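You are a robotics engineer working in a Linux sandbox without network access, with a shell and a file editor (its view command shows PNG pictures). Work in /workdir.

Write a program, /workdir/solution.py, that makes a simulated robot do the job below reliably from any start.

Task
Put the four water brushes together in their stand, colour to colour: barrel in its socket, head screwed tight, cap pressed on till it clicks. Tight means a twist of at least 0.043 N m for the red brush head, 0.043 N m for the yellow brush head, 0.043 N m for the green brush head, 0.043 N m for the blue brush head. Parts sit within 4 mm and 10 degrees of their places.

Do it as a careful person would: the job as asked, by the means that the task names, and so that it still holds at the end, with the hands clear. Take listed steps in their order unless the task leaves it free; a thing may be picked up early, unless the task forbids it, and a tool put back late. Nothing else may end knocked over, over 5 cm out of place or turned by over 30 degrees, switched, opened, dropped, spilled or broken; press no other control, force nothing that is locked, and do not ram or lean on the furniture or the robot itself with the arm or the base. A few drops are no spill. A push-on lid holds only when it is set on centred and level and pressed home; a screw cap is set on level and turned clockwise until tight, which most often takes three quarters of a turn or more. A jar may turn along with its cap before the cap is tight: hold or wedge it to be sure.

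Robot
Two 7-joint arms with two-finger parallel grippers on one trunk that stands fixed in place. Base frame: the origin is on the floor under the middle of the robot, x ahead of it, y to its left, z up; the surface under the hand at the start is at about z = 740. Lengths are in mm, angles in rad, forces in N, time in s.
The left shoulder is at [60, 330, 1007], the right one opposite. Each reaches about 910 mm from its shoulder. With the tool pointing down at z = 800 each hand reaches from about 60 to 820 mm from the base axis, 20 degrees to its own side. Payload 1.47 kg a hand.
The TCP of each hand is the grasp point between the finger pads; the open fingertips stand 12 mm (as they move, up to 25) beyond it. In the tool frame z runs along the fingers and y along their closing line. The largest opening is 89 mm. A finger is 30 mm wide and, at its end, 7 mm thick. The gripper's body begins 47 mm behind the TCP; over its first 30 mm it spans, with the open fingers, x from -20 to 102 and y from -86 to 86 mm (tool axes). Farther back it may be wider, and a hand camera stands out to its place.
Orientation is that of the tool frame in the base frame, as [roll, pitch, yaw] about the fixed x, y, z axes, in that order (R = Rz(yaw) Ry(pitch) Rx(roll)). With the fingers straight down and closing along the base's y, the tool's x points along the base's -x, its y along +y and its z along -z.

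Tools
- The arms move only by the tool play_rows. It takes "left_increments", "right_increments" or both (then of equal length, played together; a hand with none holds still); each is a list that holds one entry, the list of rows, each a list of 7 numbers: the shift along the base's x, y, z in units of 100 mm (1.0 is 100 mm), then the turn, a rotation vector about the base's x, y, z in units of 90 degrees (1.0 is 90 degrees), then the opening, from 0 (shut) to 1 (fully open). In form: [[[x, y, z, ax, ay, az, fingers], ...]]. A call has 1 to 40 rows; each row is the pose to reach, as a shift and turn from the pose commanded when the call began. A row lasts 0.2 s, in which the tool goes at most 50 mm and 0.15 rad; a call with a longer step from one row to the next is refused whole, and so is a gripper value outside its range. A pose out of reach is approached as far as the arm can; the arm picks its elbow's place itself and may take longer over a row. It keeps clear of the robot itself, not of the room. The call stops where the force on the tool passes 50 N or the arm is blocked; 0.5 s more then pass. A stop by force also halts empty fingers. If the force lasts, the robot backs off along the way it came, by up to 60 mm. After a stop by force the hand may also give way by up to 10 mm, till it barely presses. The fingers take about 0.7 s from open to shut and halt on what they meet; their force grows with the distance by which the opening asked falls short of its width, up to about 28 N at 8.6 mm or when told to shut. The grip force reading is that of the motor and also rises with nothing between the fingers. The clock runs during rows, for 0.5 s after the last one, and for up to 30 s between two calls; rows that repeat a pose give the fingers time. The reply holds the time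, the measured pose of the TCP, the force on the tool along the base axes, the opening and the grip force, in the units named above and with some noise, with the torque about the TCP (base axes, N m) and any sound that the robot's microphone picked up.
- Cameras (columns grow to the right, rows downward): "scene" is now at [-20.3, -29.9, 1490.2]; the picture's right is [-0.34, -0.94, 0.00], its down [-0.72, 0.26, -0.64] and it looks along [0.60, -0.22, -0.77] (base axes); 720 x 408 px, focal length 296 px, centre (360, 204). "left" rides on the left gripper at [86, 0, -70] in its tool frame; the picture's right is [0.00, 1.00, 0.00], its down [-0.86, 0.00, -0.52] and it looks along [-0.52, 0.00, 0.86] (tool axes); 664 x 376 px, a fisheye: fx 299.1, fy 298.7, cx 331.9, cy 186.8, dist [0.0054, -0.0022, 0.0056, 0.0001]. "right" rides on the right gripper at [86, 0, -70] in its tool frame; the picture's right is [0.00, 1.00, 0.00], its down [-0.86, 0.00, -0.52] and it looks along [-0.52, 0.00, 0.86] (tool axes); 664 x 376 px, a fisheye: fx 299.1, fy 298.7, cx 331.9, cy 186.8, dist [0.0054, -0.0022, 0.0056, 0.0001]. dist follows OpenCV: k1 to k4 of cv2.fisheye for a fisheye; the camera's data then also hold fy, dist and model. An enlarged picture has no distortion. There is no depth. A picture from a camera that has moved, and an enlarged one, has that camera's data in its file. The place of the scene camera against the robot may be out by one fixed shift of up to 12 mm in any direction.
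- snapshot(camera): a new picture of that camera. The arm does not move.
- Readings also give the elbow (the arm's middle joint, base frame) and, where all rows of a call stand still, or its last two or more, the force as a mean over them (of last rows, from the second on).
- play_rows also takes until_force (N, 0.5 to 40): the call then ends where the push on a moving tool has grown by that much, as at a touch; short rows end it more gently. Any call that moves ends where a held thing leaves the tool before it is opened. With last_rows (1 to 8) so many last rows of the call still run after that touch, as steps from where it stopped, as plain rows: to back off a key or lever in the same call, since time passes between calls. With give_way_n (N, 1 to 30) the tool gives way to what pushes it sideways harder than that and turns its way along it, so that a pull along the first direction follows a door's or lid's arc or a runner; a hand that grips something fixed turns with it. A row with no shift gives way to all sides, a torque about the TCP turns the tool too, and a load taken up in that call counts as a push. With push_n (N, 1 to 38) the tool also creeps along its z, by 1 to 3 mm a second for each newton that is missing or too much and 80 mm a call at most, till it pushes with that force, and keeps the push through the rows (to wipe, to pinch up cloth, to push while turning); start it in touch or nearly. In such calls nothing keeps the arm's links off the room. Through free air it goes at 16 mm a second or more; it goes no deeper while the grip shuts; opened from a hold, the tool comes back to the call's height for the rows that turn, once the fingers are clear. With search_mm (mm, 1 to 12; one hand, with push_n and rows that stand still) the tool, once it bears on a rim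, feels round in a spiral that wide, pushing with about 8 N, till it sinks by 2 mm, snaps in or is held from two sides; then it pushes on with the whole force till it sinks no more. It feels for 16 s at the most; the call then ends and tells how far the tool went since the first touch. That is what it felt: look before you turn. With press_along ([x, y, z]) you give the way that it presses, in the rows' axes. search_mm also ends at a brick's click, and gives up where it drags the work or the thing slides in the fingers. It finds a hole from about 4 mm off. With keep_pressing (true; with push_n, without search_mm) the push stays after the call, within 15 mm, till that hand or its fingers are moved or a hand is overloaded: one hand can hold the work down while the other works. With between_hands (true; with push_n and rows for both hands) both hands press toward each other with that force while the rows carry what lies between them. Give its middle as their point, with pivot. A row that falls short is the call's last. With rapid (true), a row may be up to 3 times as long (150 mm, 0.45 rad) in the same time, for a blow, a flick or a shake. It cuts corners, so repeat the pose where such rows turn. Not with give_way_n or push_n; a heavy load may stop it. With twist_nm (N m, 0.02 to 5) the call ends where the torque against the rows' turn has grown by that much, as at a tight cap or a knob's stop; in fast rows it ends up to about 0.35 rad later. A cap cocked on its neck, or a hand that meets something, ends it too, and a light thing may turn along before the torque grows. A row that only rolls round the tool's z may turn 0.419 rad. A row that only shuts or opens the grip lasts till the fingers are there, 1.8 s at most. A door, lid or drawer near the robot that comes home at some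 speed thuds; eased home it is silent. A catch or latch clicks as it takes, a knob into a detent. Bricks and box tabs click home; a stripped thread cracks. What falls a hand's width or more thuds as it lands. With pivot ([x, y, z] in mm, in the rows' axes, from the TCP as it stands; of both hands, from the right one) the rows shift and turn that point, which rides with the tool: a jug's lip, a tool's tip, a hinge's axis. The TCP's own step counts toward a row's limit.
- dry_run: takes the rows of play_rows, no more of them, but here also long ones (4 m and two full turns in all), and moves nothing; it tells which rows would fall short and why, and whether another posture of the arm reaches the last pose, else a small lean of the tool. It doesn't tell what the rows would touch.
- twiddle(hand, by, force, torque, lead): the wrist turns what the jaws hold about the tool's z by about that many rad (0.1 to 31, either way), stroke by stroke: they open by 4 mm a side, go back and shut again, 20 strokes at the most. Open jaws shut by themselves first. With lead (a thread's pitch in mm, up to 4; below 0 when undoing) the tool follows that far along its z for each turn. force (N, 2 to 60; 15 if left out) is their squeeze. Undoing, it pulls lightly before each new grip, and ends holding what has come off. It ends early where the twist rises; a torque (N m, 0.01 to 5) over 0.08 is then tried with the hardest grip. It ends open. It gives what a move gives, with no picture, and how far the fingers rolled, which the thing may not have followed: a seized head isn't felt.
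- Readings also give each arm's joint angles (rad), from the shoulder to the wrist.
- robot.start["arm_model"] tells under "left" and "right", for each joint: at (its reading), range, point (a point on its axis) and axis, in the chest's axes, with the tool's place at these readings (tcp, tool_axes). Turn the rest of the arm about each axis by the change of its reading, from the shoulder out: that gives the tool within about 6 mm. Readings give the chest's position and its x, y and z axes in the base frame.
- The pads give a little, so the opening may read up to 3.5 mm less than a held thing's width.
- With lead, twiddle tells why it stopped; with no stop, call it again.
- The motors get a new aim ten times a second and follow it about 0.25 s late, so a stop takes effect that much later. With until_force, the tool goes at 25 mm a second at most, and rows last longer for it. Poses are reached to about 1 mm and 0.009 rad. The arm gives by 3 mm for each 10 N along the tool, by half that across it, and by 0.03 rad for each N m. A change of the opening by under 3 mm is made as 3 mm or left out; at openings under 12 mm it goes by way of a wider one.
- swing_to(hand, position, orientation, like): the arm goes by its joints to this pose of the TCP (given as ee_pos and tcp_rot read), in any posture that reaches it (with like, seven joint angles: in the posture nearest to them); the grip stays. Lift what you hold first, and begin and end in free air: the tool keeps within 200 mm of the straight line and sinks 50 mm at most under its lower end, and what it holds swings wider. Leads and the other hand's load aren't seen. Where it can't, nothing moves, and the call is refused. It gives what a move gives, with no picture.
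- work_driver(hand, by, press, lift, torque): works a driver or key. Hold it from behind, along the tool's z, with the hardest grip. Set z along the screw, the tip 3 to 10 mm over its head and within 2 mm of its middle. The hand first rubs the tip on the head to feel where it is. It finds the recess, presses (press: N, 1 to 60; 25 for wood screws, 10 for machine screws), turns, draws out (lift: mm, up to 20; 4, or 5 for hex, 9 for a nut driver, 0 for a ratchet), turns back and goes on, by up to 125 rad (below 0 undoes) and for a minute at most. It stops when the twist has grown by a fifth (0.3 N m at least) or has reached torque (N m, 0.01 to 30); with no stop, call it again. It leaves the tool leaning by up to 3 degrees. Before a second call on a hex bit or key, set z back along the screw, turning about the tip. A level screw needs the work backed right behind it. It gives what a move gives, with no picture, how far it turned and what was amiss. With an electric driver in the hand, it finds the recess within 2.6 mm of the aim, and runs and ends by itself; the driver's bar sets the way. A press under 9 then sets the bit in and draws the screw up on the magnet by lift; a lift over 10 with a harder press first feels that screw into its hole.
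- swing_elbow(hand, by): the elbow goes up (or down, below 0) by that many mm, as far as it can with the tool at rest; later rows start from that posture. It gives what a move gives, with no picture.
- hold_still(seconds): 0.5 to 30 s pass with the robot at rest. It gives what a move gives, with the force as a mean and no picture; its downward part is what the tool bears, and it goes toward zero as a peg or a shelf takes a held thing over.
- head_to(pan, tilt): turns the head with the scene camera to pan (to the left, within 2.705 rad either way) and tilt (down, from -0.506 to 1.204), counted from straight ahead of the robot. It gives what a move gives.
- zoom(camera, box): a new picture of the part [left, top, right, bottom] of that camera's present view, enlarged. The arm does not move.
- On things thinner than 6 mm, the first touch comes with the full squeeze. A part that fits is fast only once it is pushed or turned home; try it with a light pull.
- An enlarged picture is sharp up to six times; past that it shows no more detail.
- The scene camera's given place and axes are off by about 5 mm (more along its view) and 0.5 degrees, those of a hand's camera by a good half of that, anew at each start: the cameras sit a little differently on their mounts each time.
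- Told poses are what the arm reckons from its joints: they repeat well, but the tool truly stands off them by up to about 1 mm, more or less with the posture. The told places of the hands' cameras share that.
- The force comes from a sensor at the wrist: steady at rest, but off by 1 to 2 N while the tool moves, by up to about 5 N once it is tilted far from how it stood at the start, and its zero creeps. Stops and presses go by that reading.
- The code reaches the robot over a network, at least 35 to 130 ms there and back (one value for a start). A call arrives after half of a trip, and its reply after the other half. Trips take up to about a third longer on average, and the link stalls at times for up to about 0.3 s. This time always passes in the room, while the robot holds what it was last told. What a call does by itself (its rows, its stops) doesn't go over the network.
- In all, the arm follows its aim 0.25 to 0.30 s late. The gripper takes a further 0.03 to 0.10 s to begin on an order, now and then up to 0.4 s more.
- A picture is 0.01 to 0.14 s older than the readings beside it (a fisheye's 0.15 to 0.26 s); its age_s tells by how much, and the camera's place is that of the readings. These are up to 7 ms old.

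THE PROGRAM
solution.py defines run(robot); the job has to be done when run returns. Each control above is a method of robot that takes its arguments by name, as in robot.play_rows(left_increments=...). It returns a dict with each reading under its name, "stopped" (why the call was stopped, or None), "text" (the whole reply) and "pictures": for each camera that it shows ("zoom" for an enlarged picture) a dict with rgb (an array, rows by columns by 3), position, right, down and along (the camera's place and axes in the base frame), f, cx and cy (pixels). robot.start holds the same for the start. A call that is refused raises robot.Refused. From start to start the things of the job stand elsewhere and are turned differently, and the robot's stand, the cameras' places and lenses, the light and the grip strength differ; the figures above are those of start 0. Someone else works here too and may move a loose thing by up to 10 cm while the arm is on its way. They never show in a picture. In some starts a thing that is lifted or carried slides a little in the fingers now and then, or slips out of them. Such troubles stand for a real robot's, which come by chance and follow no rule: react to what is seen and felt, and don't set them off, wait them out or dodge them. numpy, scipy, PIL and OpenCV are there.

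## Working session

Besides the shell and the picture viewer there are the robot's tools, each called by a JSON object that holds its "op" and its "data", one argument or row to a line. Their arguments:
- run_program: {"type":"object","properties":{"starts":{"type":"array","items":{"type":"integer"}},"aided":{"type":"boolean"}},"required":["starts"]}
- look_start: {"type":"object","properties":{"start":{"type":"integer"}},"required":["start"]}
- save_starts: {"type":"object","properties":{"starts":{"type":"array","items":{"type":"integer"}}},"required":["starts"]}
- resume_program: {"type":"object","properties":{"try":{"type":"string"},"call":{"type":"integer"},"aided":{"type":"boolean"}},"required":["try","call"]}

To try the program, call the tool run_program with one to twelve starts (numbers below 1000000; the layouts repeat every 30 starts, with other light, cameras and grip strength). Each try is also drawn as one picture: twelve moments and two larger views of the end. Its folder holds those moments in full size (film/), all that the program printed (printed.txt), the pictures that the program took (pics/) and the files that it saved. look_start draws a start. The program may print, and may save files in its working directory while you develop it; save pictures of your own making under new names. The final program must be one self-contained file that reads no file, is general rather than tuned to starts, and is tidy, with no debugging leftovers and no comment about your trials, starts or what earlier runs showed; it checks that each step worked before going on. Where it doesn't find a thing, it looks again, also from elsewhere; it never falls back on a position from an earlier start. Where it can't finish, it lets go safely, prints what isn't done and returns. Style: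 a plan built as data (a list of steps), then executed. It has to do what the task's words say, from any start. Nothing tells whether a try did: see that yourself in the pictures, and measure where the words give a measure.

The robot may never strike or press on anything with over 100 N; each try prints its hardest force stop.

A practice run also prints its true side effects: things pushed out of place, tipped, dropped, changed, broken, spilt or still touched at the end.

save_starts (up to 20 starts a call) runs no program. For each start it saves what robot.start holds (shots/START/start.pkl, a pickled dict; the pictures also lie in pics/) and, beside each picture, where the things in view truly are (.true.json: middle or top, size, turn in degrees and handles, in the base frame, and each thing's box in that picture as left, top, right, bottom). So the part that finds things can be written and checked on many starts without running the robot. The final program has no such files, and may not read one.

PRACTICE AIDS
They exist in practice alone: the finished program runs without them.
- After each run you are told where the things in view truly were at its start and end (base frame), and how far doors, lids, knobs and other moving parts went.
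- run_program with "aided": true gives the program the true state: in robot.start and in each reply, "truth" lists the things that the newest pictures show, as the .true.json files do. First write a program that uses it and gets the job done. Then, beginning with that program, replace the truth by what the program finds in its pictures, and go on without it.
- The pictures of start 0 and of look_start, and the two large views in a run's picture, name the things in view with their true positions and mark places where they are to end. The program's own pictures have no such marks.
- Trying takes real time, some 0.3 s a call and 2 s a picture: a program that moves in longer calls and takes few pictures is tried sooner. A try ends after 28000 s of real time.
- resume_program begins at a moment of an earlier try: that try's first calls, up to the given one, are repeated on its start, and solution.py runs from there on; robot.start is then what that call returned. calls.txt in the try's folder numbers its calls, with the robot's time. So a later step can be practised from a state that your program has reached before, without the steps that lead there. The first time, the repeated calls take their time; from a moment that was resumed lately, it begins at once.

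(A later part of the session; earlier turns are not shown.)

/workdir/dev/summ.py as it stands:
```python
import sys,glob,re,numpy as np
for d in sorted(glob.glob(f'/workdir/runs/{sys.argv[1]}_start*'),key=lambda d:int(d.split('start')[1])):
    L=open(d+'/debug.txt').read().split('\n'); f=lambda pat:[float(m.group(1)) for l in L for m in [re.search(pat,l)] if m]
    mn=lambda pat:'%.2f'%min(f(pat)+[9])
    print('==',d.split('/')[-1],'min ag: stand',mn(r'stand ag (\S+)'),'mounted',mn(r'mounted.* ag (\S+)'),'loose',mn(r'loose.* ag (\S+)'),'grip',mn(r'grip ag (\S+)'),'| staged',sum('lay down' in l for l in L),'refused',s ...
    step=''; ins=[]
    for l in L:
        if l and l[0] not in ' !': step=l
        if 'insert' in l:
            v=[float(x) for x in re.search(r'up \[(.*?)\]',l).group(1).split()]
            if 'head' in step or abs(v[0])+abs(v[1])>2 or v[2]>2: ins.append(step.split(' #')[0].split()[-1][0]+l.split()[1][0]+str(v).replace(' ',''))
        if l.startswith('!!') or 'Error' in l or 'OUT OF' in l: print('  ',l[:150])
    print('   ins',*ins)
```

{"op": "run_program", "data": {
  "starts": [2,5,6,7,8,10,11,12,13,14,15,16],
  "aided": true
}}

```text
start 2: the program ran to its end; ended at 1413 s after 717 calls; force stops 0; side effects: none; picture: runs/035_start2/film.png
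truly, at the start (base frame, mm): brush stand middle [441.0, -99.0, 760.0], turned -24.0 degrees; red brush barrel middle [477.0, -350.0, 764.0], turned -101.0 degrees; yellow brush barrel middle [496.0, -247.0, 764.0], turned -101.0 degrees; green brush barrel middle [467.0, -401.0, 764.0], turned -101.0 degrees; blue brush barrel middle [487.0, -298.0, 764.0], turned -101.0 degrees; red brush head middle [686.0, -62.0, 746.0], turned -63.0 degrees; red brush cap middle [680.0, -158.0, 756.0], turned -50.0 degrees; yellow brush head middle [632.0, -261.0, 746.0], turned -118.0 degrees; yellow brush cap middle [496.0, -547.0, 748.0], turned -104.0 degrees; green brush head middle [613.0, -149.0, 748.0], turned -108.0 degrees; green brush cap middle [757.0, -468.0, 752.0], turned 47.0 degrees; blue brush head middle [633.0, 52.0, 748.0], turned 34.0 degrees; blue brush cap middle [765.0, -398.0, 747.0], turned -180.0 degrees; barrel board middle [480.0, -324.0, 748.0], turned -101.0 degrees; stamp frame middle [555.0, 223.0, 774.0], turned -90.0 degrees; thumb nut middle [680.0, 202.0, 756.0], turned 90.0 degrees
truly, at the end (base frame, mm): brush stand middle [441.0, -99.0, 760.0], turned -24.0 degrees; red brush barrel middle [367.0, -59.0, 799.0], turned 153.0 degrees; yellow brush barrel middle [418.0, -82.0, 799.0], turned 154.0 degrees; green brush barrel middle [469.0, -106.0, 799.0], turned -27.0 degrees; blue brush barrel middle [520.0, -129.0, 799.0], turned -28.0 degrees; red brush head middle [367.0, -59.0, 868.0], turned 84.0 degrees; red brush cap middle [367.0, -59.0, 881.0], turned 117.0 degrees; yellow brush head middle [418.0, -82.0, 868.0], turned 172.0 degrees; yellow brush cap middle [418.0, -82.0, 882.0], turned 69.0 degrees; green brush head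 middle [469.0, -106.0, 868.0], turned -86.0 degrees; green brush cap middle [469.0, -106.0, 881.0], turned 66.0 degrees; blue brush head middle [520.0, -129.0, 868.0], turned -59.0 degrees; blue brush cap middle [520.0, -129.0, 881.0], turned -102.0 degrees; barrel board middle [480.0, -324.0, 748.0], turned -101.0 degrees; red letter peg middle [507.0, 503.0, 762.0], turned -90.0 degrees; stamp frame middle [555.0, 223.0, 774.0], turned -90.0 degrees
set on the red head: the red head slipped out of the fingers
All four brushes are assembled.

start 5: the program ran to its end; ended at 2487 s after 1397 calls; force stops 0; side effects: none; picture: runs/035_start5/film.png
truly, at the start (base frame, mm): brush stand middle [471.0, -31.0, 760.0], turned 124.0 degrees; red brush barrel middle [558.0, -345.0, 764.0], turned -89.0 degrees; yellow brush barrel middle [557.0, -241.0, 764.0], turned -89.0 degrees; green brush barrel middle [559.0, -397.0, 764.0], turned -89.0 degrees; blue brush barrel middle [557.0, -293.0, 764.0], turned -89.0 degrees; red brush head middle [729.0, 41.0, 748.0], turned 176.0 degrees; red brush cap middle [503.0, -463.0, 747.0], turned -168.0 degrees; yellow brush head middle [603.0, -140.0, 748.0], turned -56.0 degrees; yellow brush cap middle [666.0, -442.0, 748.0], turned -67.0 degrees; green brush head middle [707.0, -224.0, 758.0], turned -17.0 degrees; green brush cap middle [579.0, -503.0, 747.0], turned 24.0 degrees; blue brush head middle [420.0, -226.0, 748.0], turned -130.0 degrees; blue brush cap middle [695.0, -391.0, 756.0], turned -97.0 degrees; barrel board middle [556.0, -319.0, 748.0], turned -89.0 degrees; peg board middle [685.0, -198.0, 749.0], turned -90.0 degrees; stamp frame middle [555.0, 273.0, 774.0],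 turned -90.0 degrees
truly, at the end (base frame, mm): brush stand middle [471.0, -31.0, 760.0], turned 124.0 degrees; red brush barrel middle [513.0, -104.0, 799.0], turned -58.0 degrees; yellow brush barrel middle [481.0, -59.0, 800.0], turned -56.0 degrees; green brush barrel middle [450.0, -11.0, 799.0], turned 124.0 degrees; blue brush barrel middle [419.0, 35.0, 799.0], turned -59.0 degrees; red brush head middle [513.0, -104.0, 868.0], turned 36.0 degrees; red brush cap middle [513.0, -104.0, 881.0], turned -101.0 degrees; yellow brush head middle [478.0, -62.0, 875.0], turned 45.0 degrees; yellow brush cap middle [666.0, -442.0, 748.0], turned -67.0 degrees; green brush head middle [450.0, -11.0, 868.0], turned 179.0 degrees; green brush cap middle [450.0, -11.0, 881.0], turned -106.0 degrees; blue brush head middle [419.0, 35.0, 868.0], turned 151.0 degrees; blue brush cap middle [419.0, 35.0, 881.0], turned 17.0 degrees; stamp frame middle [555.0, 273.0, 774.0], turned -90.0 degrees; barrel board middle [556.0, -319.0, 748.0], turned -89.0 degrees
make room round the stand: there is no room to take the yellow barrel
make room round the stand: there is no room to take the yellow barrel
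make room round the stand: there is no room to take the yellow barrel
stand the red barrel: there is no room to take the red barrel
stand the red barrel: no free way for the right arm
set on the yellow head: there is nothing under the yellow head
set on the yellow head: there is nothing under the yellow head
set on the yellow head: there is nothing under the yellow head
set on the yellow head: the yellow head would not go on
set on the yellow head: there is nothing under the yellow head
set on the yellow head: there is nothing under the yellow head
set on the yellow head: the yellow head would not go on
screw the yellow head tight: no hand reaches the yellow head from above
screw the yellow head tight: no hand reaches the yellow head from above
screw the yellow head tight: no hand reaches the yellow head from above
Not done: screw the yellow head tight; set on the yellow cap; press the yellow cap home

start 6: the program ran to its end; ended at 1162 s after 564 calls; force stops 0; side effects: none; picture: runs/035_start6/film.png
truly, at the start (base frame, mm): brush stand middle [489.0, -58.0, 760.0], turned -144.0 degrees; red brush barrel middle [556.0, -441.0, 764.0], turned -87.0 degrees; yellow brush barrel middle [550.0, -337.0, 764.0], turned -87.0 degrees; green brush barrel middle [559.0, -493.0, 764.0], turned -87.0 degrees; blue brush barrel middle [553.0, -389.0, 764.0], turned -87.0 degrees; red brush head middle [797.0, -58.0, 748.0], turned 170.0 degrees; red brush cap middle [636.0, -128.0, 748.0], turned -179.0 degrees; yellow brush head middle [646.0, -69.0, 746.0], turned 133.0 degrees; yellow brush cap middle [514.0, -196.0, 747.0], turned -54.0 degrees; green brush head middle [630.0, -243.0, 748.0], turned 62.0 degrees; green brush cap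 middle [793.0, -234.0, 748.0], turned -75.0 degrees; blue brush head middle [664.0, -9.0, 748.0], turned -123.0 degrees; blue brush cap middle [552.0, -209.0, 748.0], turned -177.0 degrees; stamp frame middle [605.0, 223.0, 774.0], turned -90.0 degrees; barrel board middle [553.0, -415.0, 748.0], turned -87.0 degrees; thumb nut middle [730.0, 203.0, 756.0], turned 90.0 degrees
truly, at the end (base frame, mm): brush stand middle [490.0, -58.0, 760.0], turned -144.0 degrees; red brush barrel middle [561.0, -13.0, 799.0], turned 35.0 degrees; yellow brush barrel middle [516.0, -46.0, 799.0], turned 34.0 degrees; green brush barrel middle [470.0, -80.0, 799.0], turned -146.0 degrees; blue brush barrel middle [426.0, -113.0, 799.0], turned -145.0 degrees; red brush head middle [561.0, -13.0, 868.0], turned -28.0 degrees; red brush cap middle [561.0, -13.0, 881.0], turned 82.0 degrees; yellow brush head middle [516.0, -46.0, 868.0], turned 142.0 degrees; yellow brush cap middle [516.0, -46.0, 881.0], turned -43.0 degrees; green brush head middle [470.0, -80.0, 868.0], turned 129.0 degrees; green brush cap middle [470.0, -80.0, 881.0], turned 112.0 degrees; blue brush head middle [425.0, -113.0, 868.0], turned 126.0 degrees; blue brush cap middle [425.0, -113.0, 881.0], turned 124.0 degrees; barrel board middle [553.0, -415.0, 748.0], turned -87.0 degrees
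All four brushes are assembled.

start 7: the program ran to its end; ended at 1464 s after 757 calls; force stops 0; side effects: none; picture: runs/035_start7/film.png
truly, at the start (base frame, mm): brush stand middle [456.0, -63.0, 760.0], turned -157.0 degrees; red brush barrel middle [547.0, -363.0, 764.0], turned -90.0 degrees; yellow brush barrel middle [547.0, -259.0, 764.0], turned -90.0 degrees; green brush barrel middle [547.0, -415.0, 764.0], turned -90.0 degrees; blue brush barrel middle [547.0, -311.0, 764.0], turned -90.0 degrees; red brush head middle [750.0, -317.0, 748.0], turned -12.0 degrees; red brush cap middle [766.0, -140.0, 747.0], turned 27.0 degrees; yellow brush head middle [593.0, -198.0, 746.0], turned -93.0 degrees; yellow brush cap middle [642.0, -434.0, 748.0], turned -4.0 degrees; green brush head middle [662.0, 32.0, 748.0], turned -79.0 degrees; green brush cap middle [451.0, -351.0, 747.0], turned -71.0 degrees; blue brush head middle [653.0, -345.0, 755.0], turned -27.0 degrees; blue brush cap middle [452.0, -190.0, 748.0], turned 27.0 degrees; barrel board middle [545.0, -337.0, 748.0], turned -90.0 degrees; stamp frame middle [555.0, 273.0, 774.0], turned -90.0 degrees; thumb nut middle [680.0, 252.0, 756.0], turned 90.0 degrees
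truly, at the end (base frame, mm): brush stand middle [456.0, -63.0, 760.0], turned -157.0 degrees; red brush barrel middle [536.0, -35.0, 799.0], turned 23.0 degrees; yellow brush barrel middle [484.0, -58.0, 799.0], turned 20.0 degrees; green brush barrel middle [433.0, -80.0, 799.0], turned 20.0 degrees; blue brush barrel middle [381.0, -102.0, 799.0], turned -159.0 degrees; red brush head middle [536.0, -35.0, 868.0], turned 153.0 degrees; red brush cap middle [536.0, -35.0, 881.0], turned 123.0 degrees; yellow brush head middle [484.0, -58.0, 868.0], turned 135.0 degrees; yellow brush cap middle [484.0, -58.0, 881.0], turned 115.0 degrees; green brush head middle [433.0, -80.0, 868.0], turned 118.0 degrees; green brush cap middle [433.0, -80.0, 881.0], turned 115.0 degrees; blue brush head middle [381.0, -102.0, 868.0], turned 101.0 degrees; blue brush cap middle [381.0, -102.0, 881.0], turned 130.0 degrees; stamp frame middle [555.0, 273.0, 774.0], turned -90.0 degrees; barrel board middle [545.0, -337.0, 748.0], turned -90.0 degrees
All four brushes are assembled.

start 8: the program ran to its end; ended at 2107 s after 1079 calls; force stops 0; side effects: yellow barrel is still touched; picture: runs/035_start8/film.png
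truly, at the start (base frame, mm): brush stand middle [571.0, -172.0, 760.0], turned 0.0 degrees; red brush barrel middle [647.0, -414.0, 764.0], turned -90.0 degrees; yellow brush barrel middle [647.0, -310.0, 764.0], turned -90.0 degrees; green brush barrel middle [647.0, -466.0, 764.0], turned -90.0 degrees; blue brush barrel middle [647.0, -362.0, 764.0], turned -90.0 degrees; red brush head middle [840.0, -417.0, 748.0], turned 170.0 degrees; red brush cap middle [732.0, -419.0, 752.0], turned 179.0 degrees; yellow brush head middle [552.0, -257.0, 746.0], turned -140.0 degrees; yellow brush cap middle [560.0, -104.0, 748.0], turned 63.0 degrees; green brush head middle [638.0, -91.0, 748.0], turned -110.0 degrees; green brush cap middle [549.0, -336.0, 747.0], turned -158.0 degrees; blue brush head middle [628.0, -1.0, 746.0], turned 65.0 degrees; blue brush cap middle [733.0, -496.0, 748.0], turned -88.0 degrees; stamp frame middle [655.0, 223.0, 774.0], turned -90.0 degrees; thumb nut middle [780.0, 202.0, 756.0], turned 90.0 degrees
truly, at the end (base frame, mm): brush stand middle [571.0, -172.0, 760.0], turned 0.0 degrees; red brush barrel middle [487.0, -166.0, 799.0], turned -180.0 degrees; yellow brush barrel middle [339.0, -338.0, 1073.0], turned -7.0 degrees; green brush barrel middle [648.0, -506.0, 755.0], turned -153.0 degrees; blue brush barrel middle [645.0, -345.0, 764.0], turned -71.0 degrees; red brush head middle [382.0, -19.0, 746.0], turned -78.0 degrees; red brush cap middle [732.0, -419.0, 753.0], turned 179.0 degrees; yellow brush head middle [552.0, -257.0, 746.0], turned -140.0 degrees; yellow brush cap middle [560.0, -104.0, 748.0], turned 63.0 degrees; green brush head middle [638.0, -91.0, 748.0], turned -110.0 degrees; green brush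 cap middle [549.0, -336.0, 747.0], turned -158.0 degrees; blue brush head middle [628.0, -1.0, 746.0], turned 65.0 degrees; blue brush cap middle [733.0, -496.0, 748.0], turned -88.0 degrees; stamp frame middle [655.0, 223.0, 774.0], turned -90.0 degrees; red letter peg middle [607.0, 503.0, 762.0], turned -90.0 degrees; thumb nut middle [780.0, 202.0, 756.0], turned 90.0 degrees
re table in reach
while laying down: there is no bare table in reach
stand the green barrel: there is no bare table in reach
while laying down: there is no bare table in reach
stand the green barrel: there is no bare table in reach
while laying down: there is no bare table in reach
stand the green barrel: there is no bare table in reach
while laying down: there is no bare table in reach
stand the blue barrel: there is no bare table in reach
while laying down: there is no bare table in reach
stand the blue barrel: there is no bare table in reach
while laying down: there is no bare table in reach
stand the blue barrel: there is no bare table in reach
while laying down: there is no bare table in reach
set on the red head: there is no bare table in reach
while laying down: there is no bare table in reach
set on the red head: there is no bare table in reach
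while laying down: there is no bare table in reach
set on the red head: there is no bare table in reach
while laying down: there is no bare table in reach
draw the hands back: there is no bare table in reach
while laying down: there is no bare table in reach
draw the hands back: there is no bare table in reach
while laying down: there is no bare table in reach
draw the hands back: there is no bare table in reach
while laying down: there is no bare table in reach
make room round the stand: there is no bare table in reach
while laying down: there is no bare table in reach
make room round the stand: there is no bare table in reach
while laying down: there is no bare table in reach
make room round the stand: there is no bare table in reach
while laying down: there is no bare table in reach
stand the yellow barrel: there is no bare table in reach
while laying down: there is no bare table in reach
draw the hands back: there is no bare table in reach
while laying down: there is no bare table in reach
draw the hands back: there is no bare table in reach
while laying down: there is no bare table in reach
draw the hands back: there is no bare table in reach
Not done: stand the yellow barrel; stand the green barrel; stand the blue barrel; set on the red head; screw the red head tight; set on the yellow head; screw the yellow head tight; set on the green head; screw the green head tight; set on the blue head; screw the blue head tight; set on the red cap; press the red cap home; set on the yellow cap; press the yellow cap home; set on the green cap; press the green cap home; set on the blue cap; press the blue cap home

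start 10: the program ran to its end; ended at 1514 s after 771 calls; force stops 0; side effects: none; picture: runs/035_start10/film.png
truly, at the start (base frame, mm): brush stand middle [466.0, 0.0, 760.0], turned 4.0 degrees; red brush barrel middle [469.0, -397.0, 764.0], turned -101.0 degrees; yellow brush barrel middle [489.0, -295.0, 764.0], turned -101.0 degrees; green brush barrel middle [459.0, -448.0, 764.0], turned -101.0 degrees; blue brush barrel middle [479.0, -346.0, 764.0], turned -101.0 degrees; red brush head middle [767.0, -214.0, 746.0], turned -160.0 degrees; red brush cap middle [596.0, 66.0, 748.0], turned 122.0 degrees; yellow brush head middle [427.0, -125.0, 748.0], turned 125.0 degrees; yellow brush cap middle [655.0, -232.0, 756.0], turned 69.0 degrees; green brush head middle [524.0, -174.0, 748.0], turned -36.0 degrees; green brush cap middle [584.0, -395.0, 748.0], turned -146.0 degrees; blue brush head middle [670.0, -167.0, 755.0], turned 68.0 degrees; blue brush cap middle [604.0, -139.0, 747.0], turned -80.0 degrees; barrel board middle [473.0, -371.0, 748.0], turned -101.0 degrees; peg board middle [684.0, -179.0, 749.0], turned -91.0 degrees; stamp frame middle [555.0, 273.0, 774.0], turned -90.0 degrees
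truly, at the end (base frame, mm): brush stand middle [466.0, 0.0, 760.0], turned 4.0 degrees; red brush barrel middle [381.0, -1.0, 799.0], turned 4.0 degrees; yellow brush barrel middle [437.0, 4.0, 799.0], turned 3.0 degrees; green brush barrel middle [493.0, 8.0, 799.0], turned 3.0 degrees; blue brush barrel middle [549.0, 12.0, 799.0], turned 2.0 degrees; red brush head middle [767.0, -214.0, 746.0], turned -159.0 degrees; red brush cap middle [596.0, 66.0, 748.0], turned 122.0 degrees; yellow brush head middle [437.0, 4.0, 868.0], turned 87.0 degrees; yellow brush cap middle [437.0, 4.0, 881.0], turned -83.0 degrees; green brush head middle [493.0, 8.0, 868.0], turned -57.0 degrees; green brush cap middle [493.0, 8.0, 881.0], turned 125.0 degrees; blue brush head middle [549.0, 12.0, 868.0], turned -48.0 degrees; blue brush cap middle [549.0, 12.0, 882.0], turned -85.0 degrees; barrel board middle [473.0, -371.0, 748.0], turned -101.0 degrees; stamp frame middle [555.0, 273.0, 774.0], turned -90.0 degrees
set on the red head: there is no room to take the red head
set on the red head: there is no room to take the red head
set on the red head: the fingers met something above the red head
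set on the red head: there is no room to take the red head
set on the red head: there is no room to take the red head
set on the red head: there is no room to take the red head
set on the red head: there is no room to take the red head
set on the red head: there is no room to take the red head
set on the red head: there is no room to take the red head
Not done: set on the red head; screw the red head tight; set on the red cap; press the red cap home

start 11: the program ran to its end; ended at 2001 s after 1059 calls; force stops 0; side effects: none; picture: runs/035_start11/film.png
truly, at the start (base frame, mm): brush stand middle [508.0, -21.0, 760.0], turned -128.0 degrees; red brush barrel middle [551.0, -304.0, 764.0], turned -91.0 degrees; yellow brush barrel middle [553.0, -200.0, 764.0], turned -91.0 degrees; green brush barrel middle [551.0, -356.0, 764.0], turned -91.0 degrees; blue brush barrel middle [552.0, -252.0, 764.0], turned -91.0 degrees; red brush head middle [720.0, 154.0, 748.0], turned -9.0 degrees; red brush cap middle [454.0, -257.0, 747.0], turned -180.0 degrees; yellow brush head middle [656.0, -69.0, 755.0], turned 77.0 degrees; yellow brush cap middle [708.0, -276.0, 756.0], turned 89.0 degrees; green brush head middle [745.0, -176.0, 746.0], turned -136.0 degrees; green brush cap middle [695.0, -186.0, 756.0], turned 84.0 degrees; blue brush head middle [745.0, -73.0, 748.0], turned 90.0 degrees; blue brush cap middle [658.0, 88.0, 747.0], turned 129.0 degrees; barrel board middle [550.0, -278.0, 748.0], turned -91.0 degrees; peg board middle [685.0, -147.0, 749.0], turned -90.0 degrees; stamp frame middle [555.0, 323.0, 774.0], turned -90.0 degrees
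truly, at the end (base frame, mm): brush stand middle [507.0, -21.0, 760.0], turned -128.0 degrees; red brush barrel middle [564.0, 41.0, 799.0], turned -131.0 degrees; yellow brush barrel middle [530.0, -3.0, 799.0], turned 52.0 degrees; green brush barrel middle [495.0, -47.0, 799.0], turned -130.0 degrees; blue brush barrel middle [461.0, -91.0, 799.0], turned -130.0 degrees; red brush head middle [564.0, 41.0, 868.0], turned 162.0 degrees; red brush cap middle [564.0, 41.0, 881.0], turned -66.0 degrees; yellow brush head middle [320.0, 40.0, 746.0], turned -143.0 degrees; yellow brush cap middle [708.0, -276.0, 756.0], turned 90.0 degrees; green brush head middle [495.0, -47.0, 868.0], turned 115.0 degrees; green brush cap middle [495.0, -47.0, 881.0], turned 142.0 degrees; blue brush head middle [461.0, -91.0, 868.0], turned -162.0 degrees; blue brush cap middle [461.0, -91.0, 881.0], turned -142.0 degrees; stamp frame middle [555.0, 323.0, 774.0], turned -90.0 degrees; barrel board middle [550.0, -278.0, 748.0], turned -91.0 degrees
set on the yellow head: there is nothing under the yellow head
set on the yellow head: there is nothing under the yellow head
set on the yellow head: there is nothing under the yellow head
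set on the yellow head: there is nothing under the yellow head
set on the yellow head: there is nothing under the yellow head
set on the yellow head: there is nothing under the yellow head
set on the yellow head: there is nothing under the yellow head
set on the yellow head: there is nothing under the yellow head
set on the yellow head: there is nothing under the yellow head
Not done: set on the yellow head; screw the yellow head tight; set on the yellow cap; press the yellow cap home

start 12: the program ran to its end; ended at 1866 s after 1040 calls; force stops 0; side effects: blue barrel is still touched; picture: runs/035_start12/film.png
truly, at the start (base frame, mm): brush stand middle [515.0, -3.0, 760.0], turned 172.0 degrees; red brush barrel middle [575.0, -443.0, 764.0], turned -99.0 degrees; yellow brush barrel middle [590.0, -341.0, 764.0], turned -99.0 degrees; green brush barrel middle [567.0, -495.0, 764.0], turned -99.0 degrees; blue brush barrel middle [582.0, -392.0, 764.0], turned -99.0 degrees; red brush head middle [715.0, -77.0, 752.0], turned 124.0 degrees; red brush cap middle [499.0, -232.0, 748.0], turned -150.0 degrees; yellow brush head middle [728.0, -412.0, 755.0], turned -124.0 degrees; yellow brush cap middle [705.0, -193.0, 753.0], turned -178.0 degrees; green brush head middle [644.0, -243.0, 746.0], turned -124.0 degrees; green brush cap middle [668.0, -344.0, 747.0], turned 11.0 degrees; blue brush head middle [610.0, -96.0, 746.0], turned 48.0 degrees; blue brush cap middle [808.0, -238.0, 747.0], turned -23.0 degrees; barrel board middle [577.0, -417.0, 748.0], turned -99.0 degrees; stamp frame middle [605.0, 223.0, 774.0], turned -90.0 degrees; peg board middle [746.0, -255.0, 749.0], turned -94.0 degrees
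truly, at the end (base frame, mm): brush stand middle [515.0, -3.0, 760.0], turned 172.0 degrees; red brush barrel middle [598.0, -21.0, 799.0], turned -7.0 degrees; yellow brush barrel middle [543.0, -13.0, 799.0], turned -7.0 degrees; green brush barrel middle [487.0, -6.0, 799.0], turned 173.0 degrees; blue brush barrel middle [339.0, -324.0, 1083.0], turned -7.0 degrees; red brush head middle [715.0, -77.0, 752.0], turned 124.0 degrees; red brush cap middle [499.0, -232.0, 748.0], turned -150.0 degrees; yellow brush head middle [728.0, -412.0, 755.0], turned -124.0 degrees; yellow brush cap middle [705.0, -193.0, 753.0], turned -178.0 degrees; green brush head middle [644.0, -243.0, 746.0], turned -124.0 degrees; green brush cap middle [668.0, -344.0, 747.0], turned 11.0 degrees; blue brush head middle [610.0, -96.0, 746.0], turned 48.0 degrees; blue brush cap middle [808.0, -238.0, 747.0], turned -23.0 degrees; stamp frame middle [605.0, 223.0, 774.0], turned -90.0 degrees; thumb nut middle [730.0, 202.0, 756.0], turned 90.0 degrees; thumb nut middle [730.0, 262.0, 756.0], turned 90.0 degrees
able in reach
stand the blue barrel: there is no bare table in reach
while laying down: there is no bare table in reach
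stand the blue barrel: there is no bare table in reach
while laying down: there is no bare table in reach
set on the red head: there is no bare table in reach
while laying down: there is no bare table in reach
set on the red head: there is no bare table in reach
while laying down: there is no bare table in reach
set on the red head: there is no bare table in reach
while laying down: there is no bare table in reach
set on the yellow head: there is no bare table in reach
while laying down: there is no bare table in reach
set on the yellow head: there is no bare table in reach
while laying down: there is no bare table in reach
set on the yellow head: there is no bare table in reach
while laying down: there is no bare table in reach
set on the green head: there is no bare table in reach
while laying down: there is no bare table in reach
set on the green head: there is no bare table in reach
while laying down: there is no bare table in reach
set on the green head: there is no bare table in reach
while laying down: there is no bare table in reach
draw the hands back: there is no bare table in reach
while laying down: there is no bare table in reach
draw the hands back: there is no bare table in reach
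while laying down: there is no bare table in reach
draw the hands back: there is no bare table in reach
while laying down: there is no bare table in reach
make room round the stand: there is no bare table in reach
while laying down: there is no bare table in reach
make room round the stand: there is no bare table in reach
while laying down: there is no bare table in reach
make room round the stand: there is no bare table in reach
while laying down: there is no bare table in reach
draw the hands back: there is no bare table in reach
while laying down: there is no bare table in reach
draw the hands back: there is no bare table in reach
while laying down: there is no bare table in reach
draw the hands back: there is no bare table in reach
Not done: stand the blue barrel; set on the red head; screw the red head tight; set on the yellow head; screw the yellow head tight; set on the green head; screw the green head tight; set on the blue head; screw the blue head tight; set on the red cap; press the red cap home; set on the yellow cap; press the yellow cap home; set on the green cap; press the green cap home; set on the blue cap; press the blue cap home

start 13: the program ran to its end; ended at 1572 s after 795 calls; force stops 0; side effects: none; picture: runs/035_start13/film.png
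truly, at the start (base frame, mm): brush stand middle [506.0, -16.0, 760.0], turned 107.0 degrees; red brush barrel middle [428.0, -333.0, 764.0], turned -88.0 degrees; yellow brush barrel middle [424.0, -229.0, 764.0], turned -88.0 degrees; green brush barrel middle [429.0, -385.0, 764.0], turned -88.0 degrees; blue brush barrel middle [426.0, -281.0, 764.0], turned -88.0 degrees; red brush head middle [624.0, -228.0, 748.0], turned 166.0 degrees; red brush cap middle [737.0, -99.0, 747.0], turned -29.0 degrees; yellow brush head middle [663.0, 74.0, 746.0], turned -42.0 degrees; yellow brush cap middle [713.0, -356.0, 756.0], turned 102.0 degrees; green brush head middle [755.0, -178.0, 746.0], turned -163.0 degrees; green brush cap middle [737.0, -316.0, 752.0], turned 40.0 degrees; blue brush head middle [599.0, -306.0, 746.0], turned -38.0 degrees; blue brush cap middle [614.0, -118.0, 748.0], turned -152.0 degrees; barrel board middle [425.0, -307.0, 748.0], turned -88.0 degrees; stamp frame middle [555.0, 273.0, 774.0], turned -90.0 degrees; thumb nut middle [680.0, 253.0, 756.0], turned 90.0 degrees
truly, at the end (base frame, mm): brush stand middle [506.0, -16.0, 760.0], turned 107.0 degrees; red brush barrel middle [524.0, -98.0, 799.0], turned -74.0 degrees; yellow brush barrel middle [508.0, -44.0, 799.0], turned -76.0 degrees; green brush barrel middle [491.0, 9.0, 799.0], turned -74.0 degrees; blue brush barrel middle [475.0, 63.0, 799.0], turned -75.0 degrees; red brush head middle [524.0, -98.0, 868.0], turned -70.0 degrees; red brush cap middle [524.0, -98.0, 881.0], turned -162.0 degrees; yellow brush head middle [508.0, -44.0, 868.0], turned 53.0 degrees; yellow brush cap middle [508.0, -44.0, 881.0], turned 171.0 degrees; green brush head middle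 [491.0, 9.0, 868.0], turned 64.0 degrees; green brush cap middle [491.0, 9.0, 881.0], turned 151.0 degrees; blue brush head middle [475.0, 63.0, 868.0], turned 80.0 degrees; blue brush cap middle [475.0, 63.0, 881.0], turned 34.0 degrees; barrel board middle [425.0, -307.0, 748.0], turned -88.0 degrees; stamp frame middle [555.0, 273.0, 774.0], turned -90.0 degrees
All four brushes are assembled.

start 14: the program ran to its end; ended at 1553 s after 776 calls; force stops 0; side effects: none; picture: runs/035_start14/film.png
truly, at the start (base frame, mm): brush stand middle [424.0, -39.0, 760.0], turned -38.0 degrees; red brush barrel middle [459.0, -320.0, 764.0], turned -103.0 degrees; yellow brush barrel middle [483.0, -219.0, 764.0], turned -103.0 degrees; green brush barrel middle [447.0, -371.0, 764.0], turned -103.0 degrees; blue brush barrel middle [471.0, -270.0, 764.0], turned -103.0 degrees; red brush head middle [597.0, -194.0, 746.0], turned -24.0 degrees; red brush cap middle [758.0, -240.0, 747.0], turned -25.0 degrees; yellow brush head middle [680.0, -419.0, 748.0], turned -167.0 degrees; yellow brush cap middle [748.0, -372.0, 747.0], turned -113.0 degrees; green brush head middle [696.0, -80.0, 755.0], turned 140.0 degrees; green brush cap middle [525.0, -429.0, 748.0], turned 47.0 degrees; blue brush head middle [746.0, -27.0, 746.0], turned -60.0 degrees; blue brush cap middle [747.0, -132.0, 748.0], turned -174.0 degrees; barrel board middle [464.0, -295.0, 748.0], turned -103.0 degrees; stamp frame middle [555.0, 273.0, 774.0], turned -90.0 degrees; thumb nut middle [680.0, 252.0, 756.0], turned 90.0 degrees
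truly, at the end (base frame, mm): brush stand middle [424.0, -39.0, 760.0], turned -38.0 degrees; red brush barrel middle [362.0, 18.0, 799.0], turned 139.0 degrees; yellow brush barrel middle [406.0, -17.0, 799.0], turned 139.0 degrees; green brush barrel middle [449.0, -52.0, 799.0], turned 141.0 degrees; blue brush barrel middle [494.0, -86.0, 799.0], turned -41.0 degrees; red brush head middle [362.0, 18.0, 868.0], turned 6.0 degrees; red brush cap middle [362.0, 18.0, 881.0], turned -112.0 degrees; yellow brush head middle [406.0, -17.0, 868.0], turned -118.0 degrees; yellow brush cap middle [406.0, -17.0, 881.0], turned 96.0 degrees; green brush head middle [449.0, -52.0, 868.0], turned 40.0 degrees; green brush cap middle [449.0, -52.0, 881.0], turned -109.0 degrees; blue brush head middle [494.0, -86.0, 868.0], turned 70.0 degrees; blue brush cap middle [494.0, -86.0, 882.0], turned -93.0 degrees; barrel board middle [464.0, -295.0, 748.0], turned -103.0 degrees; stamp frame middle [555.0, 273.0, 774.0], turned -90.0 degrees
set on the red cap: the fingers met something above the red cap
set on the red cap: the fingers met something above the red cap
All four brushes are assembled.

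start 15: the program ran to its end; ended at 1418 s after 673 calls; force stops 0; side effects: none; picture: runs/035_start15/film.png
truly, at the start (base frame, mm): brush stand middle [529.0, -29.0, 760.0], turned 60.0 degrees; red brush barrel middle [597.0, -363.0, 764.0], turned -90.0 degrees; yellow brush barrel middle [597.0, -259.0, 764.0], turned -90.0 degrees; green brush barrel middle [597.0, -415.0, 764.0], turned -90.0 degrees; blue brush barrel middle [597.0, -311.0, 764.0], turned -90.0 degrees; red brush head middle [813.0, -90.0, 746.0], turned -162.0 degrees; red brush cap middle [812.0, -284.0, 747.0], turned 140.0 degrees; yellow brush head middle [671.0, -37.0, 748.0], turned 155.0 degrees; yellow brush cap middle [679.0, -303.0, 747.0], turned 157.0 degrees; green brush head middle [684.0, 53.0, 746.0], turned 33.0 degrees; green brush cap middle [734.0, -417.0, 748.0], turned -19.0 degrees; blue brush head middle [676.0, -133.0, 746.0], turned 24.0 degrees; blue brush cap middle [502.0, -390.0, 747.0], turned -148.0 degrees; barrel board middle [595.0, -337.0, 748.0], turned -90.0 degrees; stamp frame middle [605.0, 273.0, 774.0], turned -90.0 degrees; thumb nut middle [730.0, 252.0, 756.0], turned 90.0 degrees
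truly, at the end (base frame, mm): brush stand middle [530.0, -29.0, 760.0], turned 60.0 degrees; red brush barrel middle [482.0, -99.0, 799.0], turned -122.0 degrees; yellow brush barrel middle [510.0, -50.0, 799.0], turned -122.0 degrees; green brush barrel middle [538.0, -2.0, 799.0], turned -122.0 degrees; blue brush barrel middle [566.0, 47.0, 799.0], turned -122.0 degrees; red brush head middle [482.0, -99.0, 868.0], turned 100.0 degrees; red brush cap middle [482.0, -99.0, 881.0], turned 129.0 degrees; yellow brush cap middle [510.0, -50.0, 881.0], turned -89.0 degrees; green brush head middle [538.0, -2.0, 868.0], turned -173.0 degrees; green brush cap middle [538.0, -2.0, 881.0], turned 28.0 degrees; blue brush head middle [566.0, 47.0, 868.0], turned 94.0 degrees; blue brush cap middle [566.0, 47.0, 881.0], turned 80.0 degrees
All four brushes are assembled.

start 16: the program ran to its end; ended at 1463 s after 745 calls; force stops 0; side effects: none; picture: runs/035_start16/film.png
truly, at the start (base frame, mm): brush stand middle [574.0, -172.0, 760.0], turned -81.0 degrees; red brush barrel middle [443.0, -491.0, 764.0], turned -110.0 degrees; yellow brush barrel middle [479.0, -393.0, 764.0], turned -110.0 degrees; green brush barrel middle [425.0, -539.0, 764.0], turned -110.0 degrees; blue brush barrel middle [461.0, -442.0, 764.0], turned -110.0 degrees; red brush head middle [738.0, -175.0, 749.0], turned -57.0 degrees; red brush cap middle [666.0, -544.0, 747.0], turned 110.0 degrees; yellow brush head middle [674.0, -344.0, 755.0], turned 42.0 degrees; yellow brush cap middle [693.0, -515.0, 748.0], turned -109.0 degrees; green brush head middle [397.0, -257.0, 748.0], turned -114.0 degrees; green brush cap middle [703.0, -219.0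, 756.0], turned -12.0 degrees; blue brush head middle [458.0, -211.0, 746.0], turned -139.0 degrees; blue brush cap middle [708.0, -552.0, 748.0], turned -123.0 degrees; barrel board middle [451.0, -466.0, 748.0], turned -110.0 degrees; stamp frame middle [555.0, 173.0, 774.0], turned -90.0 degrees; peg board middle [685.0, -297.0, 749.0], turned -90.0 degrees
truly, at the end (base frame, mm): brush stand middle [574.0, -172.0, 760.0], turned -81.0 degrees; red brush barrel middle [566.0, -88.0, 799.0], turned -84.0 degrees; yellow brush barrel middle [575.0, -144.0, 799.0], turned -83.0 degrees; green brush barrel middle [584.0, -199.0, 799.0], turned -84.0 degrees; blue brush barrel middle [593.0, -254.0, 799.0], turned -83.0 degrees; red brush head middle [566.0, -88.0, 868.0], turned 102.0 degrees; red brush cap middle [566.0, -88.0, 881.0], turned 25.0 degrees; yellow brush head middle [575.0, -144.0, 868.0], turned 163.0 degrees; yellow brush cap middle [575.0, -144.0, 881.0], turned -4.0 degrees; green brush head middle [584.0, -199.0, 868.0], turned -122.0 degrees; green brush cap middle [584.0, -199.0, 881.0], turned -141.0 degrees; blue brush head middle [593.0, -254.0, 868.0], turned -123.0 degrees; blue brush cap middle [593.0, -254.0, 881.0], turned 137.0 degrees; red letter peg middle [507.0, 453.0, 762.0], turned -90.0 degrees; barrel board middle [451.0, -466.0, 748.0], turned -110.0 degrees; letter rack middle [540.0, 453.0, 749.0], turned -90.0 degrees
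All four brushes are assembled.
```

```bash
cd /workdir; python3 dev/summ.py 035 | grep -v "no bare table" | cut -c1-260; sed -n 1,60p runs/035_start8/debug.txt | cut -c1-200
```

```text
== 035_start2 min ag: stand 0.51 mounted 0.65 loose 0.80 grip 0.24 | staged 6 refused 1 tw [18.78, 18.89, 18.78, 18.78] ['end calls 716 pics 146 wall 862.24 cpu 95.84']
   !! set on the red head: the red head slipped out of the fingers #158
   !! All four brushes are assembled. #716
   ins hr[-0.2,0.2,1.3] hr[0.3,-0.1,1.0] hr[-1.2,0.1,0.6] hr[-1.3,-0.4,2.3]
== 035_start5 min ag: stand 0.52 mounted 0.50 loose 0.82 grip 0.29 | staged 15 refused 10 tw [18.89, 18.78, 18.89] ['end calls 1387 pics 295 wall 1691.67 cpu 361.09']
   !! make room round the stand: there is no room to take the yellow barrel #24
   !! make room round the stand: there is no room to take the yellow barrel #45
   !! make room round the stand: there is no room to take the yellow barrel #66
   !! stand the red barrel: there is no room to take the red barrel #87
   !! stand the red barrel: no free way for the right arm #134
   !! set on the yellow head: there is nothing under the yellow head #443
   !! set on the yellow head: there is nothing under the yellow head #499
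   !! set on the yellow head: there is nothing under the yellow head #570
   !! set on the yellow head: the yellow head would not go on #986
   !! set on the yellow head: there is nothing under the yellow head #1046
   !! set on the yellow head: there is nothing under the yellow head #1100
   !! set on the yellow head: the yellow head would not go on #1259
   !! screw the yellow head tight: no hand reaches the yellow head from above #1325
   !! screw the yellow head tight: no hand reaches the yellow head from above #1345
   !! screw the yellow head tight: no hand reaches the yellow head from above #1366
   !! Not done: screw the yellow head tight; set on the yellow cap; press the yellow cap home #1387
   ins bl[0.6,0.2,5.9] hl[0.1,-0.3,1.0] hr[0.2,4.5,-2.5] hl[-0.1,4.4,-1.8] hl[0.6,4.5,-2.1] hr[-4.6,-0.3,2.6] hr[-0.5,-1.0,2.8] hl[6.1,0.0,0.6] hl[0.5,4.8,-1.8] hl[0.1,4.0,-1.4] hl[5.5,0.5,0.6] hl[0.7,-0.6,-1.2]
== 035_start6 min ag: stand 0.62 mounted 0.51 loose 0.80 grip 0.25 | staged 1 refused 0 tw [18.77, 18.77, 18.78, 18.89] ['end calls 564 pics 124 wall 709.31 cpu 57.20']
   !! All four brushes are assembled. #564
   ins br[-0.6,-1.1,5.6] hr[-0.0,-0.1,0.7] hl[0.1,-0.2,1.0] hr[0.1,0.0,2.0] hr[0.2,-0.2,1.3]
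== 035_start7 min ag: stand 0.62 mounted 0.51 loose 0.76 grip 0.28 | staged 6 refused 0 tw [18.89, 18.78, 18.78, 18.89] ['end calls 757 pics 134 wall 897.31 cpu 81.48']
   !! All four brushes are assembled. #757
   ins br[-2.3,0.1,1.5] hr[-0.6,-2.1,1.0] hr[-0.4,-1.4,1.9] hr[0.8,-1.6,2.1] hr[0.1,-0.6,2.8]
== 035_start8 min ag: stand 0.64 mounted 0.68 loose 0.50 grip 0.26 | staged 63 refused 0 tw [] ['end calls 1079 pics 305 wall 2060.30 cpu 775.79']
   !! stand the yellow barrel: the yellow barrel would not go on #156
   !! set on the red head: the yellow barrel slipped out of the fingers #322
   !! set on the red head: the red head slipped out of the fingers #359
   !! set on the red head: the red head would not go on #493
   !! stand the yellow barrel: the yellow barrel would not go on #654
   !! Not done: stand the yellow barrel; stand the green barrel; stand the blue barrel; set on the red head; screw the red head tight; set on the yellow 
   ins br[-0.3,0.1,8.2] br[12.5,0.1,33.8] hl[5.8,-0.3,5.1] br[11.7,-0.1,34.2]
== 035_start10 min ag: stand 0.52 mounted 0.50 loose 0.81 grip 0.33 | staged 4 refused 4 tw [18.89, 18.61, 18.7] ['end calls 767 pics 190 wall 1126.83 cpu 233.49']
   !! set on the red head: there is no room to take the red head #172
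   !! set on the red head: there is no room to take the red head #200
   !! set on the red head: the fingers met something above the red head #242
   !! set on the red head: there is no room to take the red head #637
   !! set on the red head: there is no room to take the red head #657
   !! set on the red head: there is no room to take the red head #677
   !! set on the red head: there is no room to take the red head #704
   !! set on the red head: there is no room to take the red head #726
   !! set on the red head: there is no room to take the red head #746
   !! Not done: set on the red head; screw the red head tight; set on the red cap; press the red cap home #767
   ins hl[-0.0,-0.4,1.3] hr[-1.5,0.2,1.2] hr[-2.9,-0.1,1.1]
== 035_start11 min ag: stand 0.58 mounted 0.59 loose 0.76 grip 0.31 | staged 12 refused 1 tw [18.82, 18.8, 18.9] ['end calls 1058 pics 245 wall 1337.14 cpu 226.45']
   !! set on the yellow head: there is nothing under the yellow head #301
   !! set on the yellow head: there is nothing under the yellow head #358
   !! set on the yellow head: there is nothing under the yellow head #414
   !! set on the yellow head: there is nothing under the yellow head #746
   !! set on the yellow head: there is nothing under the yellow head #804
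   !! set on the yellow head: there is nothing under the yellow head #859
   !! set on the yellow head: there is nothing under the yellow head #914
   !! set on the yellow head: there is nothing under the yellow head #970
   !! set on the yellow head: there is nothing under the yellow head #1027
   !! Not done: set on the yellow head; screw the yellow head tight; set on the yellow cap; press the yellow cap home #1058
   ins bl[2.4,0.5,2.0] br[-2.1,-0.7,5.2] hr[0.1,-0.7,0.7] hl[-0.4,4.5,-2.0] hl[0.3,5.0,-2.1] hl[0.2,4.3,-2.6] hr[-1.1,-0.1,1.0] hl[1.5,0.5,1.9] hr[0.2,4.3,-1.7] hr[-0.3,4.4,-2.5] hr[-0.2,4.0,-3.0] hr[0.1,4.1,-2.8] hr[0.0,4.5,-2.6] hr[0.0,4.7,-2.9]
== 035_start12 min ag: stand 0.62 mounted 0.90 loose 0.87 grip 0.68 | staged 78 refused 1 tw [] ['end calls 1039 pics 349 wall 1819.07 cpu 608.29']
   !! stand the blue barrel: the blue barrel would not go on #273
   !! Not done: stand the blue barrel; set on the red head; screw the red head tight; set on the yellow head; screw the yellow head tight; set on the gre
   ins br[11.3,-0.6,34.8]
== 035_start13 min ag: stand 0.52 mounted 0.48 loose 0.71 grip 0.29 | staged 8 refused 2 tw [18.8, 18.84, 18.84, 18.84] ['end calls 793 pics 138 wall 960.21 cpu 108.04']
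   !! All four brushes are assembled. #793
   ins br[-2.9,0.8,0.2] hr[-0.2,-0.1,-0.1] hl[0.3,-0.4,1.1] hr[-2.4,-1.7,1.8] hl[1.9,0.5,2.2]
== 035_start14 min ag: stand 0.60 mounted 0.50 loose 0.74 grip 0.32 | staged 7 refused 1 tw [18.84, 18.82, 18.84, 18.82] ['end calls 775 pics 156 wall 972.66 cpu 121.05']
   !! set on the red cap: the fingers met something above the red cap #495
   !! set on the red cap: the fingers met something above the red cap #529
   !! All four brushes are assembled. #775
   ins bl[1.4,-0.7,1.7] hr[0.4,0.4,-0.1] hr[-0.9,0.1,1.7] hl[0.2,-0.6,0.3] hl[-0.0,-0.4,0.6]
== 035_start15 min ag: stand 0.54 mounted 0.55 loose 0.69 grip 0.27 | staged 5 refused 0 tw [18.78, 18.78, 18.78, 18.78] ['end calls 673 pics 134 wall 858.01 cpu 87.16']
   !! All four brushes are assembled. #673
   ins hl[0.6,0.0,1.1] hr[-0.9,-0.8,1.0] hl[0.8,0.2,2.8] hl[0.2,0.1,2.3]
== 035_start16 min ag: stand 0.50 mounted 0.51 loose 0.75 grip 0.44 | staged 7 refused 6 tw [18.73, 18.82, 18.82, 18.82] ['end calls 739 pics 136 wall 1033.83 cpu 145.35']
   !! All four brushes are assembled. #739
   ins hr[0.5,-0.2,0.6] hl[0.1,0.1,1.1] hr[0.4,-0.1,0.6] hr[1.0,-0.2,0.5]
make room round the stand #0 t 0.00
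 survey #0
  missing [] [(array([ 0.4, -2.2,  8.3]), True), (array([-2.1, -0.4,  1.2]), True)]
stand the red barrel #24 t 27.60
  pick red barrel right (25, 1, 0, 0, 0) m4.5 cost 0.4  cpu 0.26
  loose red barrel ag 0.93 moved [-2.5  0.5 -0.1] err [-8.7  2.2  0.1] tilt 90/90
  pick red barrel right (35, 0, 0, 0, 0) m4.5 cost 1.1 M cpu 0.34
  took True w 20.00 F [ 0.6  0.3 -0.2] off [ 0.3 -0.3 -0.2]
  stand ag 0.91 seen 0.75 moved [ 0.1  1.2 -0.2] err [0.7 0.8]
  grip ag 0.46 0.48 base moved [ 1.5 -0.  -1.2] turn [-0.  -1.5  0. ] err [0.5 1.7 8.5] tilt 1/180
  stand ag 0.99 seen 0.50 moved [0.9 0.4 1.3] err [1.6 1.2]
  grip ag 0.48 0.49 base moved [ 0.4 -0.  -0.6] turn [-0.  -0.4 -0. ] err [0.2 2.6 7.4] tilt 1/178
  stand ag 0.99 seen 0.50 moved [-0.1 -0.1  1.2] err [1.5 1.1]
  insert right angle 0 cost 0.00 back/side/up [-0.3  0.1  8.2] F [0.1 0.6 0.1] w 20.00
  mounted red barrel ag 0.87 seen 0.64 moved [ 0.  -0.4 -0. ] z 747.99 err [2.6 0.6 0.5] tilt 0/180
stand the yellow barrel #54 t 98.10
  pick yellow barrel right (25, 1, 0, 0, 0) m4.5 cost 0.4  cpu 0.31
  loose yellow barrel ag 0.91 moved [-0.7  0.9 -0.1] err [-9.2  1.1 -0. ] tilt 90/90
  pick yellow barrel right (35, 0, 0, 0, 0) m4.5 cost 1.1 M cpu 0.20
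  took True w 20.00 F [ 0.4  0.6 -0.4] off [ 0.3 -0.5 -0.1]
  stand ag 0.85 seen 0.80 moved [-0.4  0.2  0.2] err [1.1 1.3]
  grip ag 0.26 0.40 base moved [ 2.  10.7 -2.8] turn [12.1 -2.1 -0.1] err [ 0.1 -3.   7.3] tilt 12/174
  stand ag 0.80 seen 0.85 moved [ 0.5 -0.4  1.3] err [1.5 0.9]
  grip ag 0.48 0.47 base moved [0.3 0.1 0.2] turn [ 0.1 -0.3  0. ] err [ 0.6 -1.7  7.1] tilt 1/174
  stand ag 0.78 seen 0.85 moved [-0.1  0.3  1.3] err [1.4 1.2]
  insert right angle 0 cost 0.00 back/side/up [12.5  0.1 33.8] F [ 0.   0.7 -0.8] w 20.00
!! stand the yellow barrel: the yellow barrel would not go on #156
  lay down yellow barrel #157
!! while laying down: there is no bare table in reach #157
 survey #157
  missing ['yellow barrel'] [(array([ 0.4, -2.2,  8.3]), True), (array([-2.1, -0.4,  1.2]), True)]
  lay down yellow barrel #176
!! stand the yellow barrel: there is no bare table in reach #176
  lay down yellow barrel #176
!! while laying down: there is no bare table in reach #176
 survey #176
  missing ['yellow barrel'] [(array([ 0.4, -2.2,  8.3]), True), (array([-2.1, -0.4,  1.2]), True)]
  lay down yellow barrel #196
!! stand the yellow barrel: there is no bare table in reach #196
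stand the green barrel #196 t 289.90
  lay down yellow barrel #196
!! while laying down: there is no bare table in reach #196
 survey #196
  missing ['yellow barrel'] [(array([ 0.4, -2.2,  8.3]), True), (array([-2.1, -0.4,  1.2]), True)]
  lay down yellow barrel #216
!! stand the green barrel: there is no bare table in reach #216
  lay down yellow barrel #216
!! while laying down: there is no bare table in reach #216
 survey #216
  missing ['yellow barrel'] [(array([ 0.4, -2.2,  8.3]), True), (array([-2.1, -0.4,  1.2]), True)]
  lay down yellow barrel #237
!! stand the green barrel: there is no bare table in reach #237
  lay down yellow barrel #237
!! while laying down: there is no bare table in reach #237
 survey #237
  missing ['yellow barrel', 'yellow head'] [(array([ 0.4, -2.2,  8.3]), True), (array([-2.1, -0.4,  1.2]), True)]
  lay down yellow barrel #257
!! stand the green barrel: there is no bare table in reach #257
stand the blue barrel #257 t 435.30
  lay down yellow barrel #257
```

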